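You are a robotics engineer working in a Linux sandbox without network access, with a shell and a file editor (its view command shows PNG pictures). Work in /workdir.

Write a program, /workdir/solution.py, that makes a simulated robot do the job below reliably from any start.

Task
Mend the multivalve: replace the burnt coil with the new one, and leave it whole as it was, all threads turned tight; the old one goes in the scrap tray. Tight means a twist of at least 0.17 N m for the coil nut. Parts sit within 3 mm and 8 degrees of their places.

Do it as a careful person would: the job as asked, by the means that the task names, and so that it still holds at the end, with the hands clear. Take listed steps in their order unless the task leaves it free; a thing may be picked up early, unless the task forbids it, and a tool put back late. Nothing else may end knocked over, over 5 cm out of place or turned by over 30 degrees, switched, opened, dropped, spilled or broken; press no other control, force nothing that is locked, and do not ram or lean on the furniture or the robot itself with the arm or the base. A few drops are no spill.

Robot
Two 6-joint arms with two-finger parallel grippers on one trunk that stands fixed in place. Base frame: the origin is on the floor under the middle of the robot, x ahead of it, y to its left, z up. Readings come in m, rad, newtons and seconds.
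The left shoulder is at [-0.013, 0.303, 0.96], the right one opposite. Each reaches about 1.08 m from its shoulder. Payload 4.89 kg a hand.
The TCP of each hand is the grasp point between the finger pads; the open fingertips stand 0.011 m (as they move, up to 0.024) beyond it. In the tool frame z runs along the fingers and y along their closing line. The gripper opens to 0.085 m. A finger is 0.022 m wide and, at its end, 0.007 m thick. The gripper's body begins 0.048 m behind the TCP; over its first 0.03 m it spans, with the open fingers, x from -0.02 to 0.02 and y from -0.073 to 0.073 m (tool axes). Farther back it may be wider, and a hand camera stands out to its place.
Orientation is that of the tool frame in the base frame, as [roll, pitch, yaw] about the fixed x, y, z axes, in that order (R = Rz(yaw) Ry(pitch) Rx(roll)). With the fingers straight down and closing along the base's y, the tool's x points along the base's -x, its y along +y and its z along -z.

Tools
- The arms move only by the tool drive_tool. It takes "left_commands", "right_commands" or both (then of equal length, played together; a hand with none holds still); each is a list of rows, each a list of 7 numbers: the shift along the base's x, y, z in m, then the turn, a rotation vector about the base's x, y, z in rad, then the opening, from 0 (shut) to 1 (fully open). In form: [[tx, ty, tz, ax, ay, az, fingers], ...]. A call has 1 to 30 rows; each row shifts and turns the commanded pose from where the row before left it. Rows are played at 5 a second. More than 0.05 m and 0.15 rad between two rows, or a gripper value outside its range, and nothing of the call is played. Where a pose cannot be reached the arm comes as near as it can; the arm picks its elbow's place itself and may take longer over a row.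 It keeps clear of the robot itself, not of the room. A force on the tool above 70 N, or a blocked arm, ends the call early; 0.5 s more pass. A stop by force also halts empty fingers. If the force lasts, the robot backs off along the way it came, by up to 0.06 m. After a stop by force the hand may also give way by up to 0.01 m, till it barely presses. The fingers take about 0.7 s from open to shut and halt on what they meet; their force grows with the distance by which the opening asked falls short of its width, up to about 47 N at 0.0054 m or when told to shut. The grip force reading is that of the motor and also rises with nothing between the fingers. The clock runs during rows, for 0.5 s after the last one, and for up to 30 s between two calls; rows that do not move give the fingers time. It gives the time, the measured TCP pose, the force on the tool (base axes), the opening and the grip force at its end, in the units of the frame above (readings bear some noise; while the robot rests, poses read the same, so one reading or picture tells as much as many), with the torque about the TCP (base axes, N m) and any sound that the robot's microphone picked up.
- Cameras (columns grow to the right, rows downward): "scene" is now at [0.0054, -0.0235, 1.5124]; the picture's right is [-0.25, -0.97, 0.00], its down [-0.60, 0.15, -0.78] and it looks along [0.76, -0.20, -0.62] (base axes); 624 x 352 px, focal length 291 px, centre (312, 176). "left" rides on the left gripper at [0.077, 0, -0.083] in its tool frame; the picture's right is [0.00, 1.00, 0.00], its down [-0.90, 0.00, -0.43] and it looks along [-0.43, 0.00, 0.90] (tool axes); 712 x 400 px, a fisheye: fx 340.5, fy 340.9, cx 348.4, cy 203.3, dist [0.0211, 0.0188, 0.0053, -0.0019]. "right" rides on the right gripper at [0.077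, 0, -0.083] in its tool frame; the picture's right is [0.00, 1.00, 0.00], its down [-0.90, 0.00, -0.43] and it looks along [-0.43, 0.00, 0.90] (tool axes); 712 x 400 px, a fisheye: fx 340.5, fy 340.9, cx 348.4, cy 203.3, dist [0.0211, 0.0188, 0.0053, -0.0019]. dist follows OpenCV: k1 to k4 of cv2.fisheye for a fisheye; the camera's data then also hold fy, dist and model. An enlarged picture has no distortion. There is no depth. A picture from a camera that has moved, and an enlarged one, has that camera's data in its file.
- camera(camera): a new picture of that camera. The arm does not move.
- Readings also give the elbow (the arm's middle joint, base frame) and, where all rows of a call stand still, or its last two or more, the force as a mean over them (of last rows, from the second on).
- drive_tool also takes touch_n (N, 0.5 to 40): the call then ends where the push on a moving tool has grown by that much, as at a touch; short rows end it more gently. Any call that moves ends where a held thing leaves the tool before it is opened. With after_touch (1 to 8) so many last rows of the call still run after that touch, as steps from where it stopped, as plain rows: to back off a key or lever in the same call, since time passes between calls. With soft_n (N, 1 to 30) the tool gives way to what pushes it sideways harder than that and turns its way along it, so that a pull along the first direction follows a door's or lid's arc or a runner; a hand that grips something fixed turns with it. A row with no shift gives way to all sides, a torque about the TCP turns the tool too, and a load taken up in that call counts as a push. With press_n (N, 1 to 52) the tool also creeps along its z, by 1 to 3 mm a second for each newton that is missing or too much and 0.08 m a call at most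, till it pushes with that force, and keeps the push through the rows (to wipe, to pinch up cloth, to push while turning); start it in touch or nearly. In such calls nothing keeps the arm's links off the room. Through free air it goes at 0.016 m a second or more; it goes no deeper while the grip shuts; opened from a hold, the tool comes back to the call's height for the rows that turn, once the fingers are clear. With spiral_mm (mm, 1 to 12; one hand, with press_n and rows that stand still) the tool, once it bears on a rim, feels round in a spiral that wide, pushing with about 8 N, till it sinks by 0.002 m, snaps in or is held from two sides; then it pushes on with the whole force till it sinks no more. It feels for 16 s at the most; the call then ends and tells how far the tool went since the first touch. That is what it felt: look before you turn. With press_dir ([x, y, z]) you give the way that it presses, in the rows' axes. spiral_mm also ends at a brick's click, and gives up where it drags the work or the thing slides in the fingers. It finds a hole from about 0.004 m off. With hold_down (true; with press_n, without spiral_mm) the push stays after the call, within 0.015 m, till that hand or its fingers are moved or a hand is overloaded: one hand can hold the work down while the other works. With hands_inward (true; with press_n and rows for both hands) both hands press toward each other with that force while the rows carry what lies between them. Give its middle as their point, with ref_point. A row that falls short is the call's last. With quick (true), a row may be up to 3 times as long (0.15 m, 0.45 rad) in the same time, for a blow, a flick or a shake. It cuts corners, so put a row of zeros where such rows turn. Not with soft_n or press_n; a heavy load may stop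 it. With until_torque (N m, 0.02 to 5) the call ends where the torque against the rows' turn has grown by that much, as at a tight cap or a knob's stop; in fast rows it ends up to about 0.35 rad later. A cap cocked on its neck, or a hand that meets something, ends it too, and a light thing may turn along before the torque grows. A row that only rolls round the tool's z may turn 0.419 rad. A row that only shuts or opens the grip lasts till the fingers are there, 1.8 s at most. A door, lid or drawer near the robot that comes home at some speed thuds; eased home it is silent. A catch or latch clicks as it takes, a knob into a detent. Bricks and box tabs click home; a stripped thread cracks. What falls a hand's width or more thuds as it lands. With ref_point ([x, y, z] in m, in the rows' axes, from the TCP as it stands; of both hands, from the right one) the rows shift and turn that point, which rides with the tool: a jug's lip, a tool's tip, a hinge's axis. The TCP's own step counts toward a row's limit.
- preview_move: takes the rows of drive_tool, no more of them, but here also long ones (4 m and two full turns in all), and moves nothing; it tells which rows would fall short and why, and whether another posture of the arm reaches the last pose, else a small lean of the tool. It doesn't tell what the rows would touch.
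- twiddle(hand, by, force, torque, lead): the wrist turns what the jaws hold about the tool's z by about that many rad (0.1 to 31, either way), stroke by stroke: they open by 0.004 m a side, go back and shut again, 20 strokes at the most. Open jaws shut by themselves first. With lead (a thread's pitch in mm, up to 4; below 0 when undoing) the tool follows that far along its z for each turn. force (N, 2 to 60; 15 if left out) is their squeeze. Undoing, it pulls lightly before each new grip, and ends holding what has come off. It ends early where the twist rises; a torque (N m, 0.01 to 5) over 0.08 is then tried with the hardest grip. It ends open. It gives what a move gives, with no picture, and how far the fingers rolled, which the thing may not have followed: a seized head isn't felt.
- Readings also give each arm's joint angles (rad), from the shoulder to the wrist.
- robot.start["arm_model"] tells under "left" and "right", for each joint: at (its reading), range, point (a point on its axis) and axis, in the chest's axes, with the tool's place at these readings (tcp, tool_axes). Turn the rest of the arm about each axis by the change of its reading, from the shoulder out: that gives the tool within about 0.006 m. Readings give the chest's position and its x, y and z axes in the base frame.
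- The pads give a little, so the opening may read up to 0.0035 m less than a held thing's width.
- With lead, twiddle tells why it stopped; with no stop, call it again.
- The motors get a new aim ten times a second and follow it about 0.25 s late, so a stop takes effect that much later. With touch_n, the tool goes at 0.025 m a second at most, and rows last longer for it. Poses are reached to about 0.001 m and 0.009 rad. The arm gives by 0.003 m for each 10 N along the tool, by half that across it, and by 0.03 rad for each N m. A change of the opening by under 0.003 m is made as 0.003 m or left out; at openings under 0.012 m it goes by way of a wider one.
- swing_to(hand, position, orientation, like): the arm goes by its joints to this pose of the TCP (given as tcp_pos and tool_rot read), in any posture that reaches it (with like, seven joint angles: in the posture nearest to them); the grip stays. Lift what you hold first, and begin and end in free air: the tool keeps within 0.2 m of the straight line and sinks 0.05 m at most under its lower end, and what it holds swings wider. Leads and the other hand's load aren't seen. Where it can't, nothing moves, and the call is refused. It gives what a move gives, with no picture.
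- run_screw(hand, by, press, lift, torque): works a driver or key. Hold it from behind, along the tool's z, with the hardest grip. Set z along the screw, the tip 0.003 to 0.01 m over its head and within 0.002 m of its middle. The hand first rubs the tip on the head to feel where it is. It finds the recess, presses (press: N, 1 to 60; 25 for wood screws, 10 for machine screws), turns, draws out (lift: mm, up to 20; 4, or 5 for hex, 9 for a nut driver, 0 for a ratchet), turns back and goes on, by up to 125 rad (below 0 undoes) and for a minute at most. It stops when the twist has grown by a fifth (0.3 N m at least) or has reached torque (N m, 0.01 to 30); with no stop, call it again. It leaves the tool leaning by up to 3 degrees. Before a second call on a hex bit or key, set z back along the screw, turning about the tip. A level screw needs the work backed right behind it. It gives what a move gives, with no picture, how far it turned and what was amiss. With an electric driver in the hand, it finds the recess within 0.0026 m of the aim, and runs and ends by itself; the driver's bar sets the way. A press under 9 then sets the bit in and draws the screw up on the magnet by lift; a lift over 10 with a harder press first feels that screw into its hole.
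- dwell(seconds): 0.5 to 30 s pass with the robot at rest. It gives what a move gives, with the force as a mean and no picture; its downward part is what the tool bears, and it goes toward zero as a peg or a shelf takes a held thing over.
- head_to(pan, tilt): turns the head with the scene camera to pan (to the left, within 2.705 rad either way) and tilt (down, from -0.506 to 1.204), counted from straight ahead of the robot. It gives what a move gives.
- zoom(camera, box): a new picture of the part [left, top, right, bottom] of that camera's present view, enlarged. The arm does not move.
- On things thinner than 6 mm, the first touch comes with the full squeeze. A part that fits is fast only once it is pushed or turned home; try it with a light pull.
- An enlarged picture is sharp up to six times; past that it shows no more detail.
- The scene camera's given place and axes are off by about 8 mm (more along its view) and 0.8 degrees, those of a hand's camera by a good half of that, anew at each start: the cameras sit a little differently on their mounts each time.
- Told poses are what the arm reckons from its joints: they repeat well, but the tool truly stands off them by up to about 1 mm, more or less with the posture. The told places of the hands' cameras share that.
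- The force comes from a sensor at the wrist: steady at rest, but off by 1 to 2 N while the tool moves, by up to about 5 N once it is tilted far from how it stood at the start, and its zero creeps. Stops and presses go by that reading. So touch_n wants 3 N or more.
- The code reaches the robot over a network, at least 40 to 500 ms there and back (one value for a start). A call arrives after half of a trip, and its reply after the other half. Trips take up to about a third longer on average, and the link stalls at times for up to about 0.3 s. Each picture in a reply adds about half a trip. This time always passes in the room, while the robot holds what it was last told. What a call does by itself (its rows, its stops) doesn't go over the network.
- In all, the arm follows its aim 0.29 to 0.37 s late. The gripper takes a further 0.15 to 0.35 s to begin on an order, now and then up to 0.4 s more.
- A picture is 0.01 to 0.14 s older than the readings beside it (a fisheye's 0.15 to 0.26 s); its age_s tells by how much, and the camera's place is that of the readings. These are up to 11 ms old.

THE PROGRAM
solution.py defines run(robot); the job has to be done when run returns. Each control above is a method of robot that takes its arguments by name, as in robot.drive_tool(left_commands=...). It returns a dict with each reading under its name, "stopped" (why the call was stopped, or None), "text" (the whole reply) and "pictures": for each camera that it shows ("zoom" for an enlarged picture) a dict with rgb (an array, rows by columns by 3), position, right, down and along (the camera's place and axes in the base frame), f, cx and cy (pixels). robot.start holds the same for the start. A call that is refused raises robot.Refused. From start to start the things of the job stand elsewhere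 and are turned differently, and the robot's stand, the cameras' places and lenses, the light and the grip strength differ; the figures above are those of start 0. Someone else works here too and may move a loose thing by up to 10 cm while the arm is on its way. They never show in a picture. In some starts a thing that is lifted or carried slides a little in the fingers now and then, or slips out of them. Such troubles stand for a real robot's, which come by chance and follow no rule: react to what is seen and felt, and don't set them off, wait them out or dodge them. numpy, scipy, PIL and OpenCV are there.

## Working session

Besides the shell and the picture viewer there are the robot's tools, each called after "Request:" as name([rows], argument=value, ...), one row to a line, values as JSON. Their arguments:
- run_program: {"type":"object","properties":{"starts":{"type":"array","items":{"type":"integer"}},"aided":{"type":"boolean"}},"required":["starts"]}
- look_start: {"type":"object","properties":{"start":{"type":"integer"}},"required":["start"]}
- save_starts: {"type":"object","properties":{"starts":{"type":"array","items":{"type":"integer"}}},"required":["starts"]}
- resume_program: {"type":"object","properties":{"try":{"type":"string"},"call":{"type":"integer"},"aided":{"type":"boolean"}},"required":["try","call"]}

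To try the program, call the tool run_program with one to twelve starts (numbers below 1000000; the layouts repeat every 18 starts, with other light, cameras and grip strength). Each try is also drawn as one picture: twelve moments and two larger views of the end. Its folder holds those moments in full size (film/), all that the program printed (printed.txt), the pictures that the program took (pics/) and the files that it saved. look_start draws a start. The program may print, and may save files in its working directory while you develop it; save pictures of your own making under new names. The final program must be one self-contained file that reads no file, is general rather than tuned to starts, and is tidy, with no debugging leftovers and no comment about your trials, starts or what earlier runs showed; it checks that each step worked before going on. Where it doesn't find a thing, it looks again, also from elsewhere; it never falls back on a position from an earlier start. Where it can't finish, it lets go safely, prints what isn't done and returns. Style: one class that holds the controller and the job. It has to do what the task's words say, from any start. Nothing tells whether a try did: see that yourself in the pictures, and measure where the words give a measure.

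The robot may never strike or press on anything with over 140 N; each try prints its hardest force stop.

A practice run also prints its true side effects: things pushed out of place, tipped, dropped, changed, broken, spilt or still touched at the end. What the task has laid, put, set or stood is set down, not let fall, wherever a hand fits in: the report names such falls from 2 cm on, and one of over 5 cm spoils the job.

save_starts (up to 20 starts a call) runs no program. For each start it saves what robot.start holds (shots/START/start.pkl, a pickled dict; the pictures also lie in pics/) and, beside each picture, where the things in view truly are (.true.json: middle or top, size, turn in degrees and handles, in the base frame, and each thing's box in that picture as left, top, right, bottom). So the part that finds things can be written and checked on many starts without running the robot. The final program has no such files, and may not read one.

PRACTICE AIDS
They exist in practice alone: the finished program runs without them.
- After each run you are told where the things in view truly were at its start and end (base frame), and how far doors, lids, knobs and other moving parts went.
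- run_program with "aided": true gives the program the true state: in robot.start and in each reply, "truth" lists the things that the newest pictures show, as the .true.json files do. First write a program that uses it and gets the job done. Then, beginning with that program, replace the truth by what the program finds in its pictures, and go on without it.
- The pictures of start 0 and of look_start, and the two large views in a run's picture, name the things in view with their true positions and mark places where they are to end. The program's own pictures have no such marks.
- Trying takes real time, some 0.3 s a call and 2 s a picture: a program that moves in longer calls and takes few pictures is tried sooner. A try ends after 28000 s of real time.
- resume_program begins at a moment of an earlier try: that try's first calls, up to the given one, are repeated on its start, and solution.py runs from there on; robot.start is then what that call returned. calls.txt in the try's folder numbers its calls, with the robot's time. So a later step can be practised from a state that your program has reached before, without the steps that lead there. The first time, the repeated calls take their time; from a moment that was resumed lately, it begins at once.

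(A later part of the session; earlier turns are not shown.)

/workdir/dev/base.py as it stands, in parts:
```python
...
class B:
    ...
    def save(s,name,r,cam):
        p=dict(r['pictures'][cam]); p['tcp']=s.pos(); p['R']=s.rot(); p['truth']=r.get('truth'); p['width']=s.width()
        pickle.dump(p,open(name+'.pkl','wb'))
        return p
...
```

Request:
run_program(starts=[144,145,146,147,148,149,150,151,152,153,154,155])

```text
start 144: the program ran to its end; ended at 1051 s after 494 calls; force stops 0; side effects: none; picture: runs/052_start144/film.png
truly, at the start (base frame, m): coil middle [0.827, -0.485, 0.777], turned -51.0 degrees; sealing collar middle [0.809, -0.305, 0.865], turned -87.0 degrees; coil nut middle [0.809, -0.305, 0.875], turned -87.0 degrees; housing lid middle [0.81, -0.322, 0.864], turned -87.0 degrees; burnt coil middle [0.809, -0.305, 0.845], turned -87.0 degrees; scrap top [0.89, -0.127, 0.766], turned -84.0 degrees; next turn key middle [0.729, 0.056, 0.789], slid to -0.0 (shut 0.0, open 0.003); back turn key middle [0.726, 0.102, 0.789], slid to -0.0 (shut 0.0, open 0.003); turn call box middle [0.728, 0.074, 0.774], turned -87.0 degrees
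truly, at the end (base frame, m): coil middle [0.809, -0.304, 0.845], turned -88.0 degrees; sealing collar middle [0.809, -0.305, 0.865], turned -89.0 degrees; coil nut middle [0.809, -0.305, 0.875], turned -87.0 degrees; housing lid middle [0.81, -0.322, 0.864], turned -82.0 degrees; burnt coil middle [0.889, -0.13, 0.781], turned -74.0 degrees; scrap top [0.89, -0.127, 0.766], turned -84.0 degrees; scrap tray middle [0.89, -0.127, 0.775], turned -84.0 degrees; duster middle [0.721, -0.152, 0.774], its own corners [[0.76, -0.098, 0.765], [0.75, -0.095, 0.771], [0.737, -0.082, 0.772], [0.758, -0.096, 0.783]], 29% lying open; multivalve middle [0.81, -0.322, 0.819], turned -87.0 degrees; next turn key middle [0.729, 0.056, 0.789], slid to -0.0 (shut 0.0, open 0.003); bulb kit box middle [0.923, 0.1, 0.797], turned -74.0 degrees; turn call box middle [0.728, 0.074, 0.774], turned -87.0 degrees; back turn key middle [0.726, 0.102, 0.789], slid to -0.0 (shut 0.0, open 0.003); till cash key middle [1.054, 0.087, 0.815], slid to -0.0 (shut 0.0, open 0.003); leaflet middle [1.172, -0.306, 0.895], turned -88.0 degrees; till total key middle [1.102, 0.089, 0.815], slid to -0.0 (shut 0.0, open 0.003)
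truly, parts that move: next turn key slides from 0 (shut) to 3 (open) mm: -0 at the start, -0 to -0 on the way, -0 at the end; back turn key slides from 0 (shut) to 3 (open) mm: -0 at the start, -0 to -0 on the way, -0 at the end; till cash key slides from 0 (shut) to 3 (open) mm: -0 at the start, -0 to -0 on the way, -0 at the end; till total key slides from 0 (shut) to 3 (open) mm: -0 at the start, -0 to -0 on the way, -0 at the end; till void key slides from 0 (shut) to 3 (open) mm: -0 at the start, -0 to -0 on the way, -0 at the end
Trying again to start the nut on its thread: the nut slipped out of the fingers
Trying again to press the lid on: the lid slipped out of the fingers
The multivalve is mended.

start 145: the program ran to its end; ended at 847 s after 418 calls; force stops 0; side effects: none; picture: runs/052_start145/film.png
truly, at the start (base frame, m): coil middle [0.888, 0.186, 0.778], turned -142.0 degrees; sealing collar middle [0.778, 0.364, 0.866], turned -42.0 degrees; coil nut middle [0.778, 0.364, 0.877], turned -141.0 degrees; housing lid middle [0.79, 0.353, 0.865], turned -42.0 degrees; burnt coil middle [0.778, 0.364, 0.846], turned -42.0 degrees; scrap top [0.708, 0.546, 0.767], turned -39.0 degrees; next turn key middle [0.464, 0.561, 0.79], slid to -0.0 (shut 0.0, open 0.003); back turn key middle [0.43, 0.592, 0.79], slid to -0.0 (shut 0.0, open 0.003); turn call box middle [0.451, 0.573, 0.775], turned -42.0 degrees; duster middle [0.607, 0.41, 0.775], its own corners [[0.596, 0.475, 0.766], [0.587, 0.469, 0.772], [0.568, 0.47, 0.773], [0.593, 0.475, 0.784]], 29% lying open; coin middle [0.314, 0.684, 0.769], turned -132.0 degrees; coin middle [0.285, 0.687, 0.769], turned -132.0 degrees; coin dish middle [0.301, 0.706,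 0.772], turned -132.0 degrees; coin middle [0.326, 0.711, 0.769], turned -132.0 degrees
truly, at the end (base frame, m): coil middle [0.777, 0.364, 0.846], turned -42.0 degrees; sealing collar middle [0.778, 0.364, 0.866], turned -44.0 degrees; coil nut middle [0.778, 0.364, 0.876], turned 11.0 degrees; housing lid middle [0.79, 0.353, 0.865], turned -45.0 degrees; burnt coil middle [0.709, 0.543, 0.782], turned -25.0 degrees; scrap top [0.708, 0.546, 0.767], turned -39.0 degrees; scrap tray middle [0.708, 0.546, 0.776], turned -39.0 degrees; duster middle [0.607, 0.41, 0.775], its own corners [[0.596, 0.475, 0.766], [0.587, 0.469, 0.772], [0.568, 0.47, 0.773], [0.593, 0.475, 0.784]], 29% lying open; multivalve middle [0.79, 0.353, 0.82], turned -42.0 degrees; bulb kit box middle [0.569, 0.722, 0.798], turned -37.0 degrees; till cash key middle [0.672, 0.813, 0.816], slid to -0.0 (shut 0.0, open 0.003); next turn key middle [0.464, 0.561, 0.79], slid to -0.0 (shut 0.0, open 0.003); till total key middle [0.703, 0.849, 0.816], slid to -0.0 (shut 0.0, open 0.003); turn call box middle [0.451, 0.573, 0.775], turned -42.0 degrees; back turn key middle [0.43, 0.592, 0.79], slid to -0.0 (shut 0.0, open 0.003); leaflet middle [1.041, 0.689, 0.896], turned -38.0 degrees
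truly, parts that move: next turn key slides from 0 (shut) to 3 (open) mm: -0 at the start, -0 to -0 on the way, -0 at the end; back turn key slides from 0 (shut) to 3 (open) mm: -0 at the start, -0 to -0 on the way, -0 at the end; till cash key slides from 0 (shut) to 3 (open) mm: -0 at the start, -0 to -0 on the way, -0 at the end; till total key slides from 0 (shut) to 3 (open) mm: -0 at the start, -0 to -0 on the way, -0 at the end; till void key slides from 0 (shut) to 3 (open) mm: -0 at the start, -0 to -0 on the way, -0 at the end
Trying again to start the nut on its thread: the fingers missed the nut
The multivalve is mended.

start 146: the program ran to its end; ended at 831 s after 410 calls; force stops 0; side effects: none; picture: runs/052_start146/film.png
truly, at the start (base frame, m): coil middle [1.018, 0.132, 0.771], turned 167.0 degrees; sealing collar middle [0.864, 0.213, 0.858], turned -51.0 degrees; coil nut middle [0.864, 0.213, 0.869], turned -51.0 degrees; housing lid middle [0.874, 0.2, 0.858], turned -51.0 degrees; burnt coil middle [0.864, 0.213, 0.839], turned -51.0 degrees; scrap top [0.823, 0.404, 0.76], turned -48.0 degrees; next turn key middle [0.585, 0.457, 0.783], slid to -0.0 (shut 0.0, open 0.003); back turn key middle [0.556, 0.493, 0.783], slid to -0.0 (shut 0.0, open 0.003); turn call box middle [0.574, 0.471, 0.768], turned -51.0 degrees; duster middle [0.702, 0.285, 0.767], its own corners [[0.702, 0.351, 0.759], [0.692, 0.347, 0.764], [0.674, 0.351, 0.765], [0.698, 0.352, 0.777]], 29% lying open; bulb kit box middle [0.714, 0.6, 0.791], turned -46.0 degrees; coin middle [0.456, 0.602, 0.761], turned -141.0 degrees; coin middle [0.472, 0.627, 0.761], turned -141.0 degrees; coin middle [0.427, 0.61, 0.761], turned -141.0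 degrees; coin dish middle [0.447, 0.625, 0.765], turned -141.0 degrees; scrap tray middle [0.823, 0.404, 0.768], turned -48.0 degrees
truly, at the end (base frame, m): coil middle [0.864, 0.213, 0.839], turned -49.0 degrees; sealing collar middle [0.864, 0.213, 0.858], turned -52.0 degrees; coil nut middle [0.864, 0.213, 0.869], turned 69.0 degrees; housing lid middle [0.874, 0.2, 0.858], turned -51.0 degrees; burnt coil middle [0.822, 0.403, 0.775], turned -37.0 degrees; scrap top [0.823, 0.404, 0.76], turned -48.0 degrees; scrap tray middle [0.823, 0.404, 0.768], turned -48.0 degrees; duster middle [0.702, 0.285, 0.767], its own corners [[0.702, 0.351, 0.759], [0.692, 0.347, 0.764], [0.674, 0.351, 0.765], [0.698, 0.352, 0.777]], 29% lying open; multivalve middle [0.874, 0.2, 0.813], turned -51.0 degrees; bulb kit box middle [0.714, 0.6, 0.791], turned -46.0 degrees; till cash key middle [0.829, 0.674, 0.809], slid to -0.0 (shut 0.0, open 0.003); next turn key middle [0.585, 0.457, 0.783], slid to -0.0 (shut 0.0, open 0.003); till total key middle [0.866, 0.704, 0.809], slid to -0.0 (shut 0.0, open 0.003); turn call box middle [0.574, 0.471, 0.768], turned -51.0 degrees; back turn key middle [0.556, 0.493, 0.783], slid to -0.0 (shut 0.0, open 0.003); leaflet middle [1.188, 0.398, 0.888], turned -54.0 degrees
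truly, parts that move: next turn key slides from 0 (shut) to 3 (open) mm: -0 at the start, -0 to -0 on the way, -0 at the end; back turn key slides from 0 (shut) to 3 (open) mm: -0 at the start, -0 to -0 on the way, -0 at the end; till cash key slides from 0 (shut) to 3 (open) mm: -0 at the start, -0 to -0 on the way, -0 at the end; till total key slides from 0 (shut) to 3 (open) mm: -0 at the start, -0 to -0 on the way, -0 at the end; till void key slides from 0 (shut) to 3 (open) mm: -0 at the start, -0 to -0 on the way, -0 at the end
The multivalve is mended.

start 147: the program ran to its end; ended at 778 s after 400 calls; force stops 0; side effects: none; picture: runs/052_start147/film.png
truly, at the start (base frame, m): coil middle [0.945, -0.419, 0.784], turned 60.0 degrees; sealing collar middle [0.81, -0.289, 0.872], turned -84.0 degrees; coil nut middle [0.81, -0.289, 0.883], turned 98.0 degrees; housing lid middle [0.811, -0.306, 0.872], turned -84.0 degrees; burnt coil middle [0.81, -0.289, 0.852], turned -84.0 degrees; scrap top [0.88, -0.107, 0.773], turned -81.0 degrees
truly, at the end (base frame, m): coil middle [0.809, -0.289, 0.852], turned -84.0 degrees; sealing collar middle [0.809, -0.289, 0.872], turned -85.0 degrees; coil nut middle [0.81, -0.289, 0.882], turned 0.0 degrees; housing lid middle [0.811, -0.306, 0.872], turned -84.0 degrees; burnt coil middle [0.88, -0.116, 0.788], turned -71.0 degrees; scrap top [0.88, -0.107, 0.773], turned -81.0 degrees; scrap tray middle [0.88, -0.107, 0.782], turned -81.0 degrees; duster middle [0.713, -0.141, 0.781], its own corners [[0.749, -0.086, 0.772], [0.738, -0.083, 0.778], [0.725, -0.071, 0.779], [0.746, -0.083, 0.79]], 29% lying open; multivalve middle [0.811, -0.306, 0.826], turned -84.0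 degrees; next turn key middle [0.709, 0.067, 0.796], slid to -0.0 (shut 0.0, open 0.003); bulb kit box middle [0.895, 0.116, 0.804], turned -79.0 degrees; turn call box middle [0.707, 0.085, 0.781], turned -84.0 degrees; back turn key middle [0.704, 0.113, 0.796], slid to -0.0 (shut 0.0, open 0.003); till cash key middle [1.031, 0.115, 0.822], slid to -0.0 (shut 0.0, open 0.003); leaflet middle [1.166, -0.235, 0.902], turned -94.0 degrees; till total key middle [1.079, 0.121, 0.822], slid to -0.0 (shut 0.0, open 0.003)
truly, parts that move: next turn key slides from 0 (shut) to 3 (open) mm: -0 at the start, -0 to -0 on the way, -0 at the end; back turn key slides from 0 (shut) to 3 (open) mm: -0 at the start, -0 to -0 on the way, -0 at the end; till cash key slides from 0 (shut) to 3 (open) mm: -0 at the start, -0 to -0 on the way, -0 at the end; till total key slides from 0 (shut) to 3 (open) mm: -0 at the start, -0 to -0 on the way, -0 at the end; till void key slides from 0 (shut) to 3 (open) mm: -0 at the start, -0 to -0 on the way, -0 at the end
The multivalve is mended.

start 148: the program ran to its end; ended at 986 s after 470 calls; force stops 0; side effects: none; picture: runs/052_start148/film.png
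truly, at the start (base frame, m): coil middle [1.044, 0.145, 0.766], turned 101.0 degrees; sealing collar middle [0.805, 0.268, 0.853], turned -46.0 degrees; coil nut middle [0.805, 0.268, 0.865], turned 93.0 degrees; housing lid middle [0.816, 0.256, 0.853], turned -46.0 degrees; burnt coil middle [0.805, 0.268, 0.834], turned -46.0 degrees; scrap top [0.75, 0.455, 0.755], turned -43.0 degrees; next turn key middle [0.508, 0.49, 0.778], slid to -0.0 (shut 0.0, open 0.003); back turn key middle [0.476, 0.523, 0.778], slid to -0.0 (shut 0.0, open 0.003); turn call box middle [0.496, 0.503, 0.763], turned -46.0 degrees; duster middle [0.638, 0.327, 0.762], its own corners [[0.633, 0.393, 0.754], [0.623, 0.388, 0.759], [0.605, 0.39, 0.76], [0.629, 0.393, 0.772]], 29% lying open; bulb kit box middle [0.626, 0.642, 0.786], turned -41.0 degrees; scrap tray middle [0.75, 0.455, 0.763], turned -43.0 degrees; coin middle [0.368, 0.625, 0.756], turned -136.0 degrees
truly, at the end (base frame, m): coil middle [0.804, 0.268, 0.834], turned -44.0 degrees; sealing collar middle [0.805, 0.268, 0.853], turned -42.0 degrees; coil nut middle [0.805, 0.269, 0.864], turned -13.0 degrees; housing lid middle [0.817, 0.256, 0.853], turned -46.0 degrees; burnt coil middle [0.748, 0.453, 0.77], turned -31.0 degrees; scrap top [0.75, 0.455, 0.755], turned -43.0 degrees; scrap tray middle [0.75, 0.455, 0.763], turned -43.0 degrees; duster middle [0.638, 0.327, 0.762], its own corners [[0.633, 0.393, 0.754], [0.623, 0.388, 0.759], [0.605, 0.39, 0.76], [0.629, 0.393, 0.772]], 29% lying open; multivalve middle [0.817, 0.256, 0.808], turned -46.0 degrees; bulb kit box middle [0.626, 0.642, 0.786], turned -41.0 degrees; till cash key middle [0.735, 0.724, 0.804], slid to -0.0 (shut 0.0, open 0.003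); next turn key middle [0.508, 0.49, 0.778], slid to -0.0 (shut 0.0, open 0.003); till total key middle [0.77, 0.758, 0.804], slid to -0.0 (shut 0.0, open 0.003); leaflet middle [1.096, 0.502, 0.883], turned -61.0 degrees; turn call box middle [0.496, 0.503, 0.763], turned -46.0 degrees; back turn key middle [0.476, 0.523, 0.778], slid to -0.0 (shut 0.0, open 0.003)
truly, parts that move: next turn key slides from 0 (shut) to 3 (open) mm: -0 at the start, -0 to -0 on the way, -0 at the end; back turn key slides from 0 (shut) to 3 (open) mm: -0 at the start, -0 to -0 on the way, -0 at the end; till cash key slides from 0 (shut) to 3 (open) mm: -0 at the start, -0 to -0 on the way, -0 at the end; till total key slides from 0 (shut) to 3 (open) mm: -0 at the start, -0 to -0 on the way, -0 at the end; till void key slides from 0 (shut) to 3 (open) mm: -0 at the start, -0 to -0 on the way, -0 at the end; till no sale key slides from 0 (shut) to 3 (open) mm: -0 at the start, -0 to -0 on the way, -0 at the end
Trying again to fit the new coil: the new coil slipped out of the fingers
The multivalve is mended.

start 149: the program ran to its end; ended at 805 s after 384 calls; force stops 0; side effects: none; picture: runs/052_start149/film.png
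truly, at the start (base frame, m): coil middle [0.85, 0.163, 0.784], turned 40.0 degrees; sealing collar middle [0.753, 0.386, 0.872], turned -48.0 degrees; coil nut middle [0.753, 0.386, 0.884], turned 99.0 degrees; housing lid middle [0.765, 0.373, 0.871], turned -48.0 degrees; burnt coil middle [0.753, 0.386, 0.852], turned -48.0 degrees; scrap top [0.705, 0.575, 0.773], turned -45.0 degrees; next turn key middle [0.465, 0.617, 0.796], slid to -0.0 (shut 0.0, open 0.003); back turn key middle [0.434, 0.652, 0.796], slid to -0.0 (shut 0.0, open 0.003); turn call box middle [0.453, 0.631, 0.781], turned -48.0 degrees; bulb kit box middle [0.588, 0.765, 0.814], turned -135.0 degrees; duster middle [0.589, 0.45, 0.781], its own corners [[0.586, 0.516, 0.772], [0.576, 0.512, 0.778], [0.558, 0.515, 0.779], [0.582, 0.517, 0.79]], 29% lying open; coin middle [0.33, 0.757, 0.774], turned -138.0 degrees; oil filter box middle [0.493, 0.855, 0.819], turned -54.0 degrees; coin middle [0.344, 0.782, 0.774], turned -138.0 degrees; scrap tray middle [0.705, 0.575, 0.782], turned -45.0 degrees; coin middle [0.301, 0.763, 0.774], turned -138.0 degrees
truly, at the end (base frame, m): coil middle [0.754, 0.386, 0.852], turned -48.0 degrees; sealing collar middle [0.753, 0.386, 0.872], turned -51.0 degrees; coil nut middle [0.753, 0.386, 0.882], turned 69.0 degrees; housing lid middle [0.765, 0.373, 0.871], turned -48.0 degrees; burnt coil middle [0.705, 0.571, 0.788], turned -169.0 degrees; scrap top [0.705, 0.575, 0.773], turned -45.0 degrees; scrap tray middle [0.705, 0.575, 0.782], turned -45.0 degrees; bulb kit box middle [0.588, 0.765, 0.814], turned -135.0 degrees; duster middle [0.589, 0.45, 0.781], its own corners [[0.586, 0.516, 0.772], [0.576, 0.512, 0.778], [0.558, 0.515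, 0.779], [0.582, 0.517, 0.79]], 29% lying open; multivalve middle [0.765, 0.373, 0.826], turned -48.0 degrees; till cash key middle [0.7, 0.844, 0.822], slid to -0.0 (shut 0.0, open 0.003); leaflet middle [1.005, 0.682, 0.902], turned -47.0 degrees; next turn key middle [0.465, 0.617, 0.796], slid to -0.0 (shut 0.0, open 0.003); till total key middle [0.735, 0.876, 0.822], slid to -0.0 (shut 0.0, open 0.003); turn call box middle [0.453, 0.631, 0.781], turned -48.0 degrees; back turn key middle [0.434, 0.652, 0.796], slid to -0.0 (shut 0.0, open 0.003)
truly, parts that move: next turn key slides from 0 (shut) to 3 (open) mm: -0 at the start, -0 to -0 on the way, -0 at the end; back turn key slides from 0 (shut) to 3 (open) mm: -0 at the start, -0 to -0 on the way, -0 at the end; till cash key slides from 0 (shut) to 3 (open) mm: -0 at the start, -0 to -0 on the way, -0 at the end; till total key slides from 0 (shut) to 3 (open) mm: -0 at the start, -0 to -0 on the way, -0 at the end; till void key slides from 0 (shut) to 3 (open) mm: -0 at the start, -0 to -0 on the way, -0 at the end
The multivalve is mended.

start 150: the program ran to its end; ended at 790 s after 414 calls; force stops 0; side effects: none; picture: runs/052_start150/film.png
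truly, at the start (base frame, m): coil middle [0.941, 0.068, 0.768], turned -112.0 degrees; sealing collar middle [0.881, 0.292, 0.855], turned -41.0 degrees; coil nut middle [0.881, 0.292, 0.867], turned 68.0 degrees; housing lid middle [0.894, 0.281, 0.855], turned -41.0 degrees; burnt coil middle [0.881, 0.292, 0.836], turned -41.0 degrees; scrap top [0.81, 0.474, 0.757], turned -38.0 degrees; back turn key middle [0.532, 0.518, 0.78], slid to -0.0 (shut 0.0, open 0.003); next turn key middle [0.566, 0.487, 0.78], slid to -0.0 (shut 0.0, open 0.003); turn call box middle [0.553, 0.499, 0.765], turned -41.0 degrees; coin middle [0.415, 0.609, 0.758], turned -131.0 degrees; coin middle [0.427, 0.636, 0.758], turned -131.0 degrees; oil filter box middle [0.566, 0.727, 0.803], turned -47.0 degrees; coin middle [0.386, 0.612, 0.758], turned -131.0 degrees; coin dish middle [0.402, 0.631, 0.762], turned -131.0 degrees; bulb kit box middle [0.67, 0.649, 0.788], turned -36.0 degrees
truly, at the end (base frame, m): coil middle [0.881, 0.293, 0.836], turned -42.0 degrees; sealing collar middle [0.881, 0.292, 0.855], turned -41.0 degrees; coil nut middle [0.881, 0.293, 0.866], turned -38.0 degrees; housing lid middle [0.894, 0.281, 0.855], turned -40.0 degrees; burnt coil middle [0.809, 0.471, 0.772], turned -27.0 degrees; scrap top [0.81, 0.474, 0.757], turned -38.0 degrees; scrap tray middle [0.81, 0.474, 0.765], turned -38.0 degrees; duster middle [0.709, 0.336, 0.764], its own corners [[0.699, 0.402, 0.756], [0.689, 0.396, 0.761], [0.671, 0.397, 0.762], [0.695, 0.402, 0.774]], 29% lying open; multivalve middle [0.894, 0.281, 0.81], turned -41.0 degrees; bulb kit box middle [0.67, 0.649, 0.788], turned -36.0 degrees; leaflet middle [1.11, 0.558, 0.885], turned -45.0 degrees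; till cash key middle [0.772, 0.741, 0.806], slid to -0.0 (shut 0.0, open 0.003); next turn key middle [0.566, 0.487, 0.78], slid to -0.0 (shut 0.0, open 0.003); till total key middle [0.803, 0.777, 0.806], slid to -0.0 (shut 0.0, open 0.003); turn call box middle [0.553, 0.499, 0.765], turned -41.0 degrees; back turn key middle [0.532, 0.518, 0.78], slid to -0.0 (shut 0.0, open 0.003)
truly, parts that move: back turn key slides from 0 (shut) to 3 (open) mm: -0 at the start, -0 to -0 on the way, -0 at the end; next turn key slides from 0 (shut) to 3 (open) mm: -0 at the start, -0 to -0 on the way, -0 at the end; till cash key slides from 0 (shut) to 3 (open) mm: -0 at the start, -0 to -0 on the way, -0 at the end; till total key slides from 0 (shut) to 3 (open) mm: -0 at the start, -0 to -0 on the way, -0 at the end; till void key slides from 0 (shut) to 3 (open) mm: -0 at the start, -0 to -0 on the way, -0 at the end
The multivalve is mended.

start 151: the program ran to its end; ended at 884 s after 430 calls; force stops 0; side effects: none; picture: runs/052_start151/film.png
truly, at the start (base frame, m): coil middle [0.78, -0.442, 0.772], turned -77.0 degrees; housing lid middle [0.812, -0.303, 0.859], turned -86.0 degrees; burnt coil middle [0.81, -0.286, 0.84], turned -86.0 degrees; scrap top [0.888, -0.107, 0.761], turned -83.0 degrees; next turn key middle [0.725, 0.074, 0.784], slid to -0.0 (shut 0.0, open 0.003); back turn key middle [0.722, 0.12, 0.784], slid to -0.0 (shut 0.0, open 0.003); turn call box middle [0.724, 0.092, 0.769], turned -86.0 degrees; duster middle [0.72, -0.134, 0.768], its own corners [[0.759, -0.08, 0.76], [0.748, -0.077, 0.765], [0.735, -0.064, 0.766], [0.756, -0.078, 0.778]], 29% lying open
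truly, at the end (base frame, m): coil middle [0.811, -0.286, 0.84], turned -85.0 degrees; sealing collar middle [0.811, -0.286, 0.859], turned -90.0 degrees; coil nut middle [0.81, -0.286, 0.87], turned 98.0 degrees; housing lid middle [0.812, -0.303, 0.859], turned -86.0 degrees; burnt coil middle [0.886, -0.111, 0.776], turned -97.0 degrees; scrap top [0.888, -0.107, 0.761], turned -83.0 degrees; scrap tray middle [0.888, -0.107, 0.769], turned -83.0 degrees; duster middle [0.72, -0.134, 0.768], its own corners [[0.759, -0.08, 0.76], [0.748, -0.077, 0.765], [0.735, -0.064, 0.766], [0.756, -0.078, 0.778]], 29% lying open; multivalve middle [0.812, -0.303, 0.814], turned -86.0 degrees; next turn key middle [0.725, 0.074, 0.784], slid to -0.0 (shut 0.0, open 0.003); bulb kit box middle [0.913, 0.115, 0.792], turned -81.0 degrees; turn call box middle [0.724, 0.092, 0.769], turned -86.0 degrees; back turn key middle [0.722, 0.12, 0.784], slid to -0.0 (shut 0.0, open 0.003); till cash key middle [1.05, 0.108, 0.81], slid to -0.0 (shut 0.0, open 0.003); till total key middle [1.098, 0.112, 0.81], slid to -0.0 (shut 0.0, open 0.003)
truly, parts that move: next turn key slides from 0 (shut) to 3 (open) mm: -0 at the start, -0 to -0 on the way, -0 at the end; back turn key slides from 0 (shut) to 3 (open) mm: -0 at the start, -0 to -0 on the way, -0 at the end; till cash key slides from 0 (shut) to 3 (open) mm: -0 at the start, -0 to -0 on the way, -0 at the end; till total key slides from 0 (shut) to 3 (open) mm: -0 at the start, -0 to -0 on the way, -0 at the end; till void key slides from 0 (shut) to 3 (open) mm: -0 at the start, -0 to -0 on the way, -0 at the end
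The multivalve is mended.

start 152: the program ran to its end; ended at 933 s after 452 calls; force stops 0; side effects: none; picture: runs/052_start152/film.png
truly, at the start (base frame, m): coil middle [0.829, 0.233, 0.773], turned -69.0 degrees; sealing collar middle [0.698, 0.403, 0.86], turned -48.0 degrees; coil nut middle [0.698, 0.403, 0.871], turned -48.0 degrees; housing lid middle [0.709, 0.391, 0.86], turned -48.0 degrees; burnt coil middle [0.698, 0.403, 0.841], turned -48.0 degrees; scrap top [0.649, 0.592, 0.762], turned -45.0 degrees; next turn key middle [0.409, 0.633, 0.785], slid to -0.0 (shut 0.0, open 0.003); back turn key middle [0.378, 0.668, 0.785], slid to -0.0 (shut 0.0, open 0.003); turn call box middle [0.397, 0.647, 0.77], turned -48.0 degrees; duster middle [0.533, 0.467, 0.769], its own corners [[0.53, 0.533, 0.761], [0.52, 0.529, 0.766], [0.502, 0.531, 0.767], [0.527, 0.533, 0.779]], 29% lying open
truly, at the end (base frame, m): coil middle [0.698, 0.403, 0.841], turned -49.0 degrees; sealing collar middle [0.699, 0.403, 0.86], turned -52.0 degrees; coil nut middle [0.698, 0.403, 0.871], turned 107.0 degrees; housing lid middle [0.709, 0.391, 0.86], turned -48.0 degrees; burnt coil middle [0.65, 0.588, 0.777], turned -32.0 degrees; scrap top [0.649, 0.592, 0.762], turned -45.0 degrees; scrap tray middle [0.649, 0.592, 0.77], turned -45.0 degrees; duster middle [0.533, 0.467, 0.769], its own corners [[0.53, 0.533, 0.761], [0.52, 0.529, 0.766], [0.502, 0.531, 0.767], [0.527, 0.533, 0.779]], 29% lying open; multivalve middle [0.709, 0.391, 0.815], turned -48.0 degrees; bulb kit box middle [0.531, 0.782, 0.793], turned -43.0 degrees; till cash key middle [0.642, 0.861, 0.811], slid to -0.0 (shut 0.0, open 0.003); next turn key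 middle [0.409, 0.633, 0.785], slid to -0.0 (shut 0.0, open 0.003); till total key middle [0.678, 0.893, 0.811], slid to -0.0 (shut 0.0, open 0.003); turn call box middle [0.397, 0.647, 0.77], turned -48.0 degrees; back turn key middle [0.378, 0.668, 0.785], slid to -0.0 (shut 0.0, open 0.003); till void key middle [0.713, 0.926, 0.811], slid to -0.0 (shut 0.0, open 0.003)
truly, parts that move: next turn key slides from 0 (shut) to 3 (open) mm: -0 at the start, -0 to -0 on the way, -0 at the end; back turn key slides from 0 (shut) to 3 (open) mm: -0 at the start, -0 to -0 on the way, -0 at the end; till cash key slides from 0 (shut) to 3 (open) mm: -0 at the start, -0 to -0 on the way, -0 at the end; till total key slides from 0 (shut) to 3 (open) mm: -0 at the start, -0 to -0 on the way, -0 at the end; till void key slides from 0 (shut) to 3 (open) mm: -0 at the start, -0 to -0 on the way, -0 at the end; till no sale key slides from 0 (shut) to 3 (open) mm: -0 at the start, -0 to -0 on the way, -0 at the end
Trying again to put the burnt coil in the scrap tray: the burnt coil slipped out of the fingers
Trying again to fit the new coil: the new coil slipped out of the fingers
The multivalve is mended.

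start 153: the program ran to its end; ended at 804 s after 418 calls; force stops 0; side effects: none; picture: runs/052_start153/film.png
truly, at the start (base frame, m): coil middle [0.959, 0.087, 0.767], turned 68.0 degrees; housing lid middle [0.896, 0.223, 0.854], turned -46.0 degrees; burnt coil middle [0.884, 0.235, 0.835], turned -46.0 degrees; scrap top [0.829, 0.422, 0.756], turned -43.0 degrees; next turn key middle [0.588, 0.457, 0.779], slid to -0.0 (shut 0.0, open 0.003); back turn key middle [0.556, 0.49, 0.779], slid to -0.0 (shut 0.0, open 0.003); turn call box middle [0.575, 0.47, 0.764], turned -46.0 degrees; bulb kit box middle [0.705, 0.609, 0.797], turned 48.0 degrees; duster middle [0.717, 0.294, 0.764], its own corners [[0.712, 0.36, 0.755], [0.702, 0.355, 0.761], [0.684, 0.357, 0.762], [0.709, 0.36, 0.773]], 29% lying open; scrap tray middle [0.829, 0.422, 0.765], turned -43.0 degrees; oil filter box middle [0.608, 0.695, 0.802], turned -52.0 degrees; coin middle [0.448, 0.591, 0.757], turned -136.0 degrees; coin middle [0.461, 0.617, 0.757], turned -136.0 degrees; till cash key middle [0.814, 0.691, 0.805], slid to -0.0 (shut 0.0, open 0.003); coin dish middle [0.437, 0.614, 0.761], turned -136.0 degrees; coin middle [0.419, 0.597, 0.757], turned -136.0 degrees
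truly, at the end (base frame, m): coil middle [0.885, 0.235, 0.835], turned -46.0 degrees; sealing collar middle [0.884, 0.235, 0.855], turned -47.0 degrees; coil nut middle [0.884, 0.235, 0.865], turned 93.0 degrees; housing lid middle [0.896, 0.223, 0.854], turned -47.0 degrees; burnt coil middle [0.83, 0.419, 0.771], turned -31.0 degrees; scrap top [0.829, 0.422, 0.756], turned -43.0 degrees; scrap tray middle [0.829, 0.422, 0.765], turned -43.0 degrees; bulb kit box middle [0.705, 0.609, 0.797], turned 48.0 degrees; duster middle [0.717, 0.294, 0.764], its own corners [[0.712, 0.36, 0.755], [0.702, 0.355, 0.761], [0.684, 0.357, 0.762], [0.709, 0.36, 0.773]], 29% lying open; multivalve middle [0.896, 0.223, 0.809], turned -46.0 degrees; till cash key middle [0.814, 0.691, 0.805], slid to -0.0 (shut 0.0, open 0.003); next turn key middle [0.588, 0.457, 0.779], slid to -0.0 (shut 0.0, open 0.003); till total key middle [0.849, 0.725, 0.805], slid to -0.0 (shut 0.0, open 0.003); turn call box middle [0.575, 0.47, 0.764], turned -46.0 degrees; back turn key middle [0.556, 0.49, 0.779], slid to -0.0 (shut 0.0, open 0.003); till void key middle [0.884, 0.758, 0.805], slid to -0.0 (shut 0.0, open 0.003)
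truly, parts that move: next turn key slides from 0 (shut) to 3 (open) mm: -0 at the start, -0 to -0 on the way, -0 at the end; back turn key slides from 0 (shut) to 3 (open) mm: -0 at the start, -0 to -0 on the way, -0 at the end; till cash key slides from 0 (shut) to 3 (open) mm: -0 at the start, -0 to -0 on the way, -0 at the end; till total key slides from 0 (shut) to 3 (open) mm: -0 at the start, -0 to -0 on the way, -0 at the end; till void key slides from 0 (shut) to 3 (open) mm: -0 at the start, -0 to -0 on the way, -0 at the end
The multivalve is mended.

start 154: the program ran to its end; ended at 799 s after 429 calls; force stops 0; side effects: none; picture: runs/052_start154/film.png
truly, at the start (base frame, m): coil middle [0.915, 0.285, 0.779], turned 77.0 degrees; sealing collar middle [0.747, 0.333, 0.867], turned -47.0 degrees; coil nut middle [0.747, 0.333, 0.878], turned 178.0 degrees; housing lid middle [0.759, 0.321, 0.866], turned -47.0 degrees; burnt coil middle [0.747, 0.333, 0.847], turned -47.0 degrees; scrap top [0.695, 0.521, 0.768], turned -44.0 degrees; next turn key middle [0.455, 0.56, 0.791], slid to -0.0 (shut 0.0, open 0.003); back turn key middle [0.424, 0.593, 0.791], slid to -0.0 (shut 0.0, open 0.003); turn call box middle [0.443, 0.573, 0.776], turned -47.0 degrees; duster middle [0.581, 0.395, 0.776], its own corners [[0.578, 0.461, 0.767], [0.568, 0.456, 0.773], [0.549, 0.459, 0.774], [0.574, 0.461, 0.785]], 29% lying open; bulb kit box middle [0.575, 0.709, 0.799], turned -42.0 degrees; scrap tray middle [0.695, 0.521, 0.777], turned -44.0 degrees; oil filter box middle [0.479, 0.798, 0.814], turned -53.0 degrees; till cash key middle [0.686, 0.79, 0.817], slid to -0.0 (shut 0.0, open 0.003); multivalve middle [0.759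, 0.321, 0.821], turned -47.0 degrees; coin middle [0.317, 0.697, 0.769], turned -137.0 degrees
truly, at the end (base frame, m): coil middle [0.748, 0.333, 0.847], turned -48.0 degrees; sealing collar middle [0.747, 0.332, 0.867], turned -51.0 degrees; coil nut middle [0.747, 0.333, 0.877], turned 56.0 degrees; housing lid middle [0.759, 0.321, 0.866], turned -48.0 degrees; burnt coil middle [0.697, 0.516, 0.783], turned -7.0 degrees; scrap top [0.695, 0.521, 0.768], turned -44.0 degrees; scrap tray middle [0.695, 0.521, 0.777], turned -44.0 degrees; duster middle [0.581, 0.395, 0.776], its own corners [[0.578, 0.461, 0.767], [0.568, 0.456, 0.773], [0.549, 0.459, 0.774], [0.574, 0.461, 0.785]], 29% lying open; multivalve middle [0.759, 0.321, 0.821], turned -47.0 degrees; bulb kit box middle [0.575, 0.709, 0.799], turned -42.0 degrees; till cash key middle [0.686, 0.79, 0.817], slid to -0.0 (shut 0.0, open 0.003); next turn key middle [0.455, 0.56, 0.791], slid to -0.0 (shut 0.0, open 0.003); till total key middle [0.721, 0.823, 0.817], slid to -0.0 (shut 0.0, open 0.003); turn call box middle [0.443, 0.573, 0.776], turned -47.0 degrees; back turn key middle [0.424, 0.593, 0.791], slid to -0.0 (shut 0.0, open 0.003); leaflet middle [1.028, 0.637, 0.897], turned -46.0 degrees
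truly, parts that move: next turn key slides from 0 (shut) to 3 (open) mm: -0 at the start, -0 to -0 on the way, -0 at the end; back turn key slides from 0 (shut) to 3 (open) mm: -0 at the start, -0 to -0 on the way, -0 at the end; till cash key slides from 0 (shut) to 3 (open) mm: -0 at the start, -0 to -0 on the way, -0 at the end; till total key slides from 0 (shut) to 3 (open) mm: -0 at the start, -0 to -0 on the way, -0 at the end; till void key slides from 0 (shut) to 3 (open) mm: -0 at the start, -0 to -0 on the way, -0 at the end; till no sale key slides from 0 (shut) to 3 (open) mm: -0 at the start, -0 to -0 on the way, -0 at the end
The multivalve is mended.

start 155: the program ran to its end; ended at 832 s after 438 calls; force stops 0; side effects: none; picture: runs/052_start155/film.png
truly, at the start (base frame, m): coil middle [0.886, 0.262, 0.766], turned -129.0 degrees; sealing collar middle [0.702, 0.38, 0.854], turned -48.0 degrees; coil nut middle [0.702, 0.38, 0.864], turned -48.0 degrees; housing lid middle [0.713, 0.367, 0.854], turned -48.0 degrees; burnt coil middle [0.702, 0.38, 0.834], turned -48.0 degrees; scrap top [0.654, 0.569, 0.755], turned -45.0 degrees; next turn key middle [0.415, 0.613, 0.778], slid to -0.0 (shut 0.0, open 0.003); back turn key middle [0.384, 0.647, 0.778], slid to -0.0 (shut 0.0, open 0.003); turn call box middle [0.403, 0.626, 0.763], turned -48.0 degrees; duster middle [0.538, 0.445, 0.763], its own corners [[0.535, 0.511, 0.754], [0.525, 0.507, 0.76], [0.507, 0.51, 0.761], [0.532, 0.512, 0.772]], 29% lying open; bulb kit box middle [0.538, 0.76, 0.786], turned -43.0 degrees; scrap tray middle [0.654, 0.569, 0.764], turned -45.0 degrees; oil filter box middle [0.444, 0.85, 0.801], turned -54.0 degrees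; coin middle [0.28, 0.753, 0.757], turned -138.0 degrees; coin middle [0.295, 0.778, 0.757], turned -138.0 degrees; multivalve middle [0.713, 0.367, 0.808], turned -48.0 degrees
truly, at the end (base frame, m): coil middle [0.702, 0.38, 0.834], turned -46.0 degrees; sealing collar middle [0.702, 0.379, 0.854], turned -51.0 degrees; coil nut middle [0.702, 0.38, 0.864], turned 117.0 degrees; housing lid middle [0.713, 0.367, 0.854], turned -49.0 degrees; burnt coil middle [0.655, 0.566, 0.77], turned -30.0 degrees; scrap top [0.654, 0.569, 0.755], turned -45.0 degrees; scrap tray middle [0.654, 0.569, 0.764], turned -45.0 degrees; duster middle [0.538, 0.445, 0.763], its own corners [[0.535, 0.511, 0.754], [0.525, 0.507, 0.76], [0.507, 0.51, 0.761], [0.532, 0.512, 0.772]], 29% lying open; multivalve middle [0.713, 0.367, 0.808], turned -48.0 degrees; bulb kit box middle [0.538, 0.76, 0.786], turned -43.0 degrees; till cash key middle [0.65, 0.838, 0.804], slid to -0.0 (shut 0.0, open 0.003); next turn key middle [0.415, 0.613, 0.778], slid to -0.0 (shut 0.0, open 0.003); till total key middle [0.686, 0.87, 0.804], slid to -0.0 (shut 0.0, open 0.003); turn call box middle [0.403, 0.626, 0.763], turned -48.0 degrees; back turn key middle [0.384, 0.647, 0.778], slid to -0.0 (shut 0.0, open 0.003); till void key middle [0.722, 0.902, 0.804], slid to -0.0 (shut 0.0, open 0.003)
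truly, parts that move: next turn key slides from 0 (shut) to 3 (open) mm: -0 at the start, -0 to -0 on the way, -0 at the end; back turn key slides from 0 (shut) to 3 (open) mm: -0 at the start, -0 to -0 on the way, -0 at the end; till cash key slides from 0 (shut) to 3 (open) mm: -0 at the start, -0 to -0 on the way, -0 at the end; till total key slides from 0 (shut) to 3 (open) mm: -0 at the start, -0 to -0 on the way, -0 at the end; till void key slides from 0 (shut) to 3 (open) mm: -0 at the start, -0 to -0 on the way, -0 at the end; till no sale key slides from 0 (shut) to 3 (open) mm: -0 at the start, -0 to -0 on the way, -0 at the end
Trying again to take the lid off: the lid slipped out of the fingers
The multivalve is mended.
```

```bash
cd /workdir && cmp solution.py runs/052_start155/solution.py && echo "solution.py = the program last run" && python - <<'E'
import glob
from PIL import Image
ps = sorted(glob.glob('runs/052_start144/pics/*.png'))[-3:]
print(ps)
ims = [Image.open(p).convert('RGB') for p in ps]
ims = [i.resize((int(i.width * 400 / i.height), 400)) for i in ims]
out = Image.new('RGB', (sum(i.width for i in ims), 400))
x = 0
for i in ims:
    out.paste(i, (x, 0)); x += i.width
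out.save('dev/end144.png')
E
```

```text
solution.py = the program last run
['runs/052_start144/pics/545_zoom.png', 'runs/052_start144/pics/548_right.png', 'runs/052_start144/pics/549_zoom.png']
```

View /workdir/dev/end144.png

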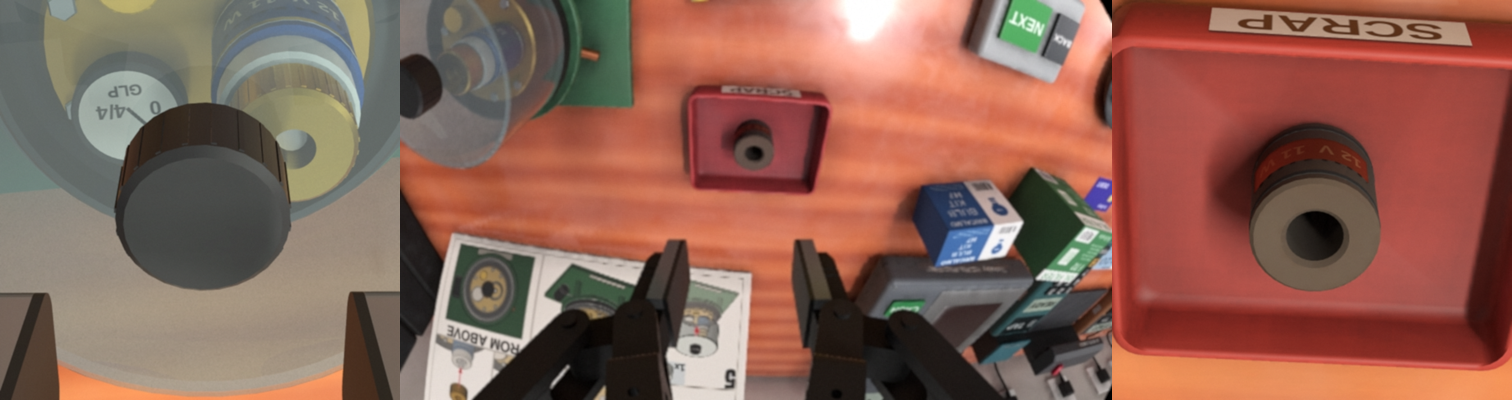

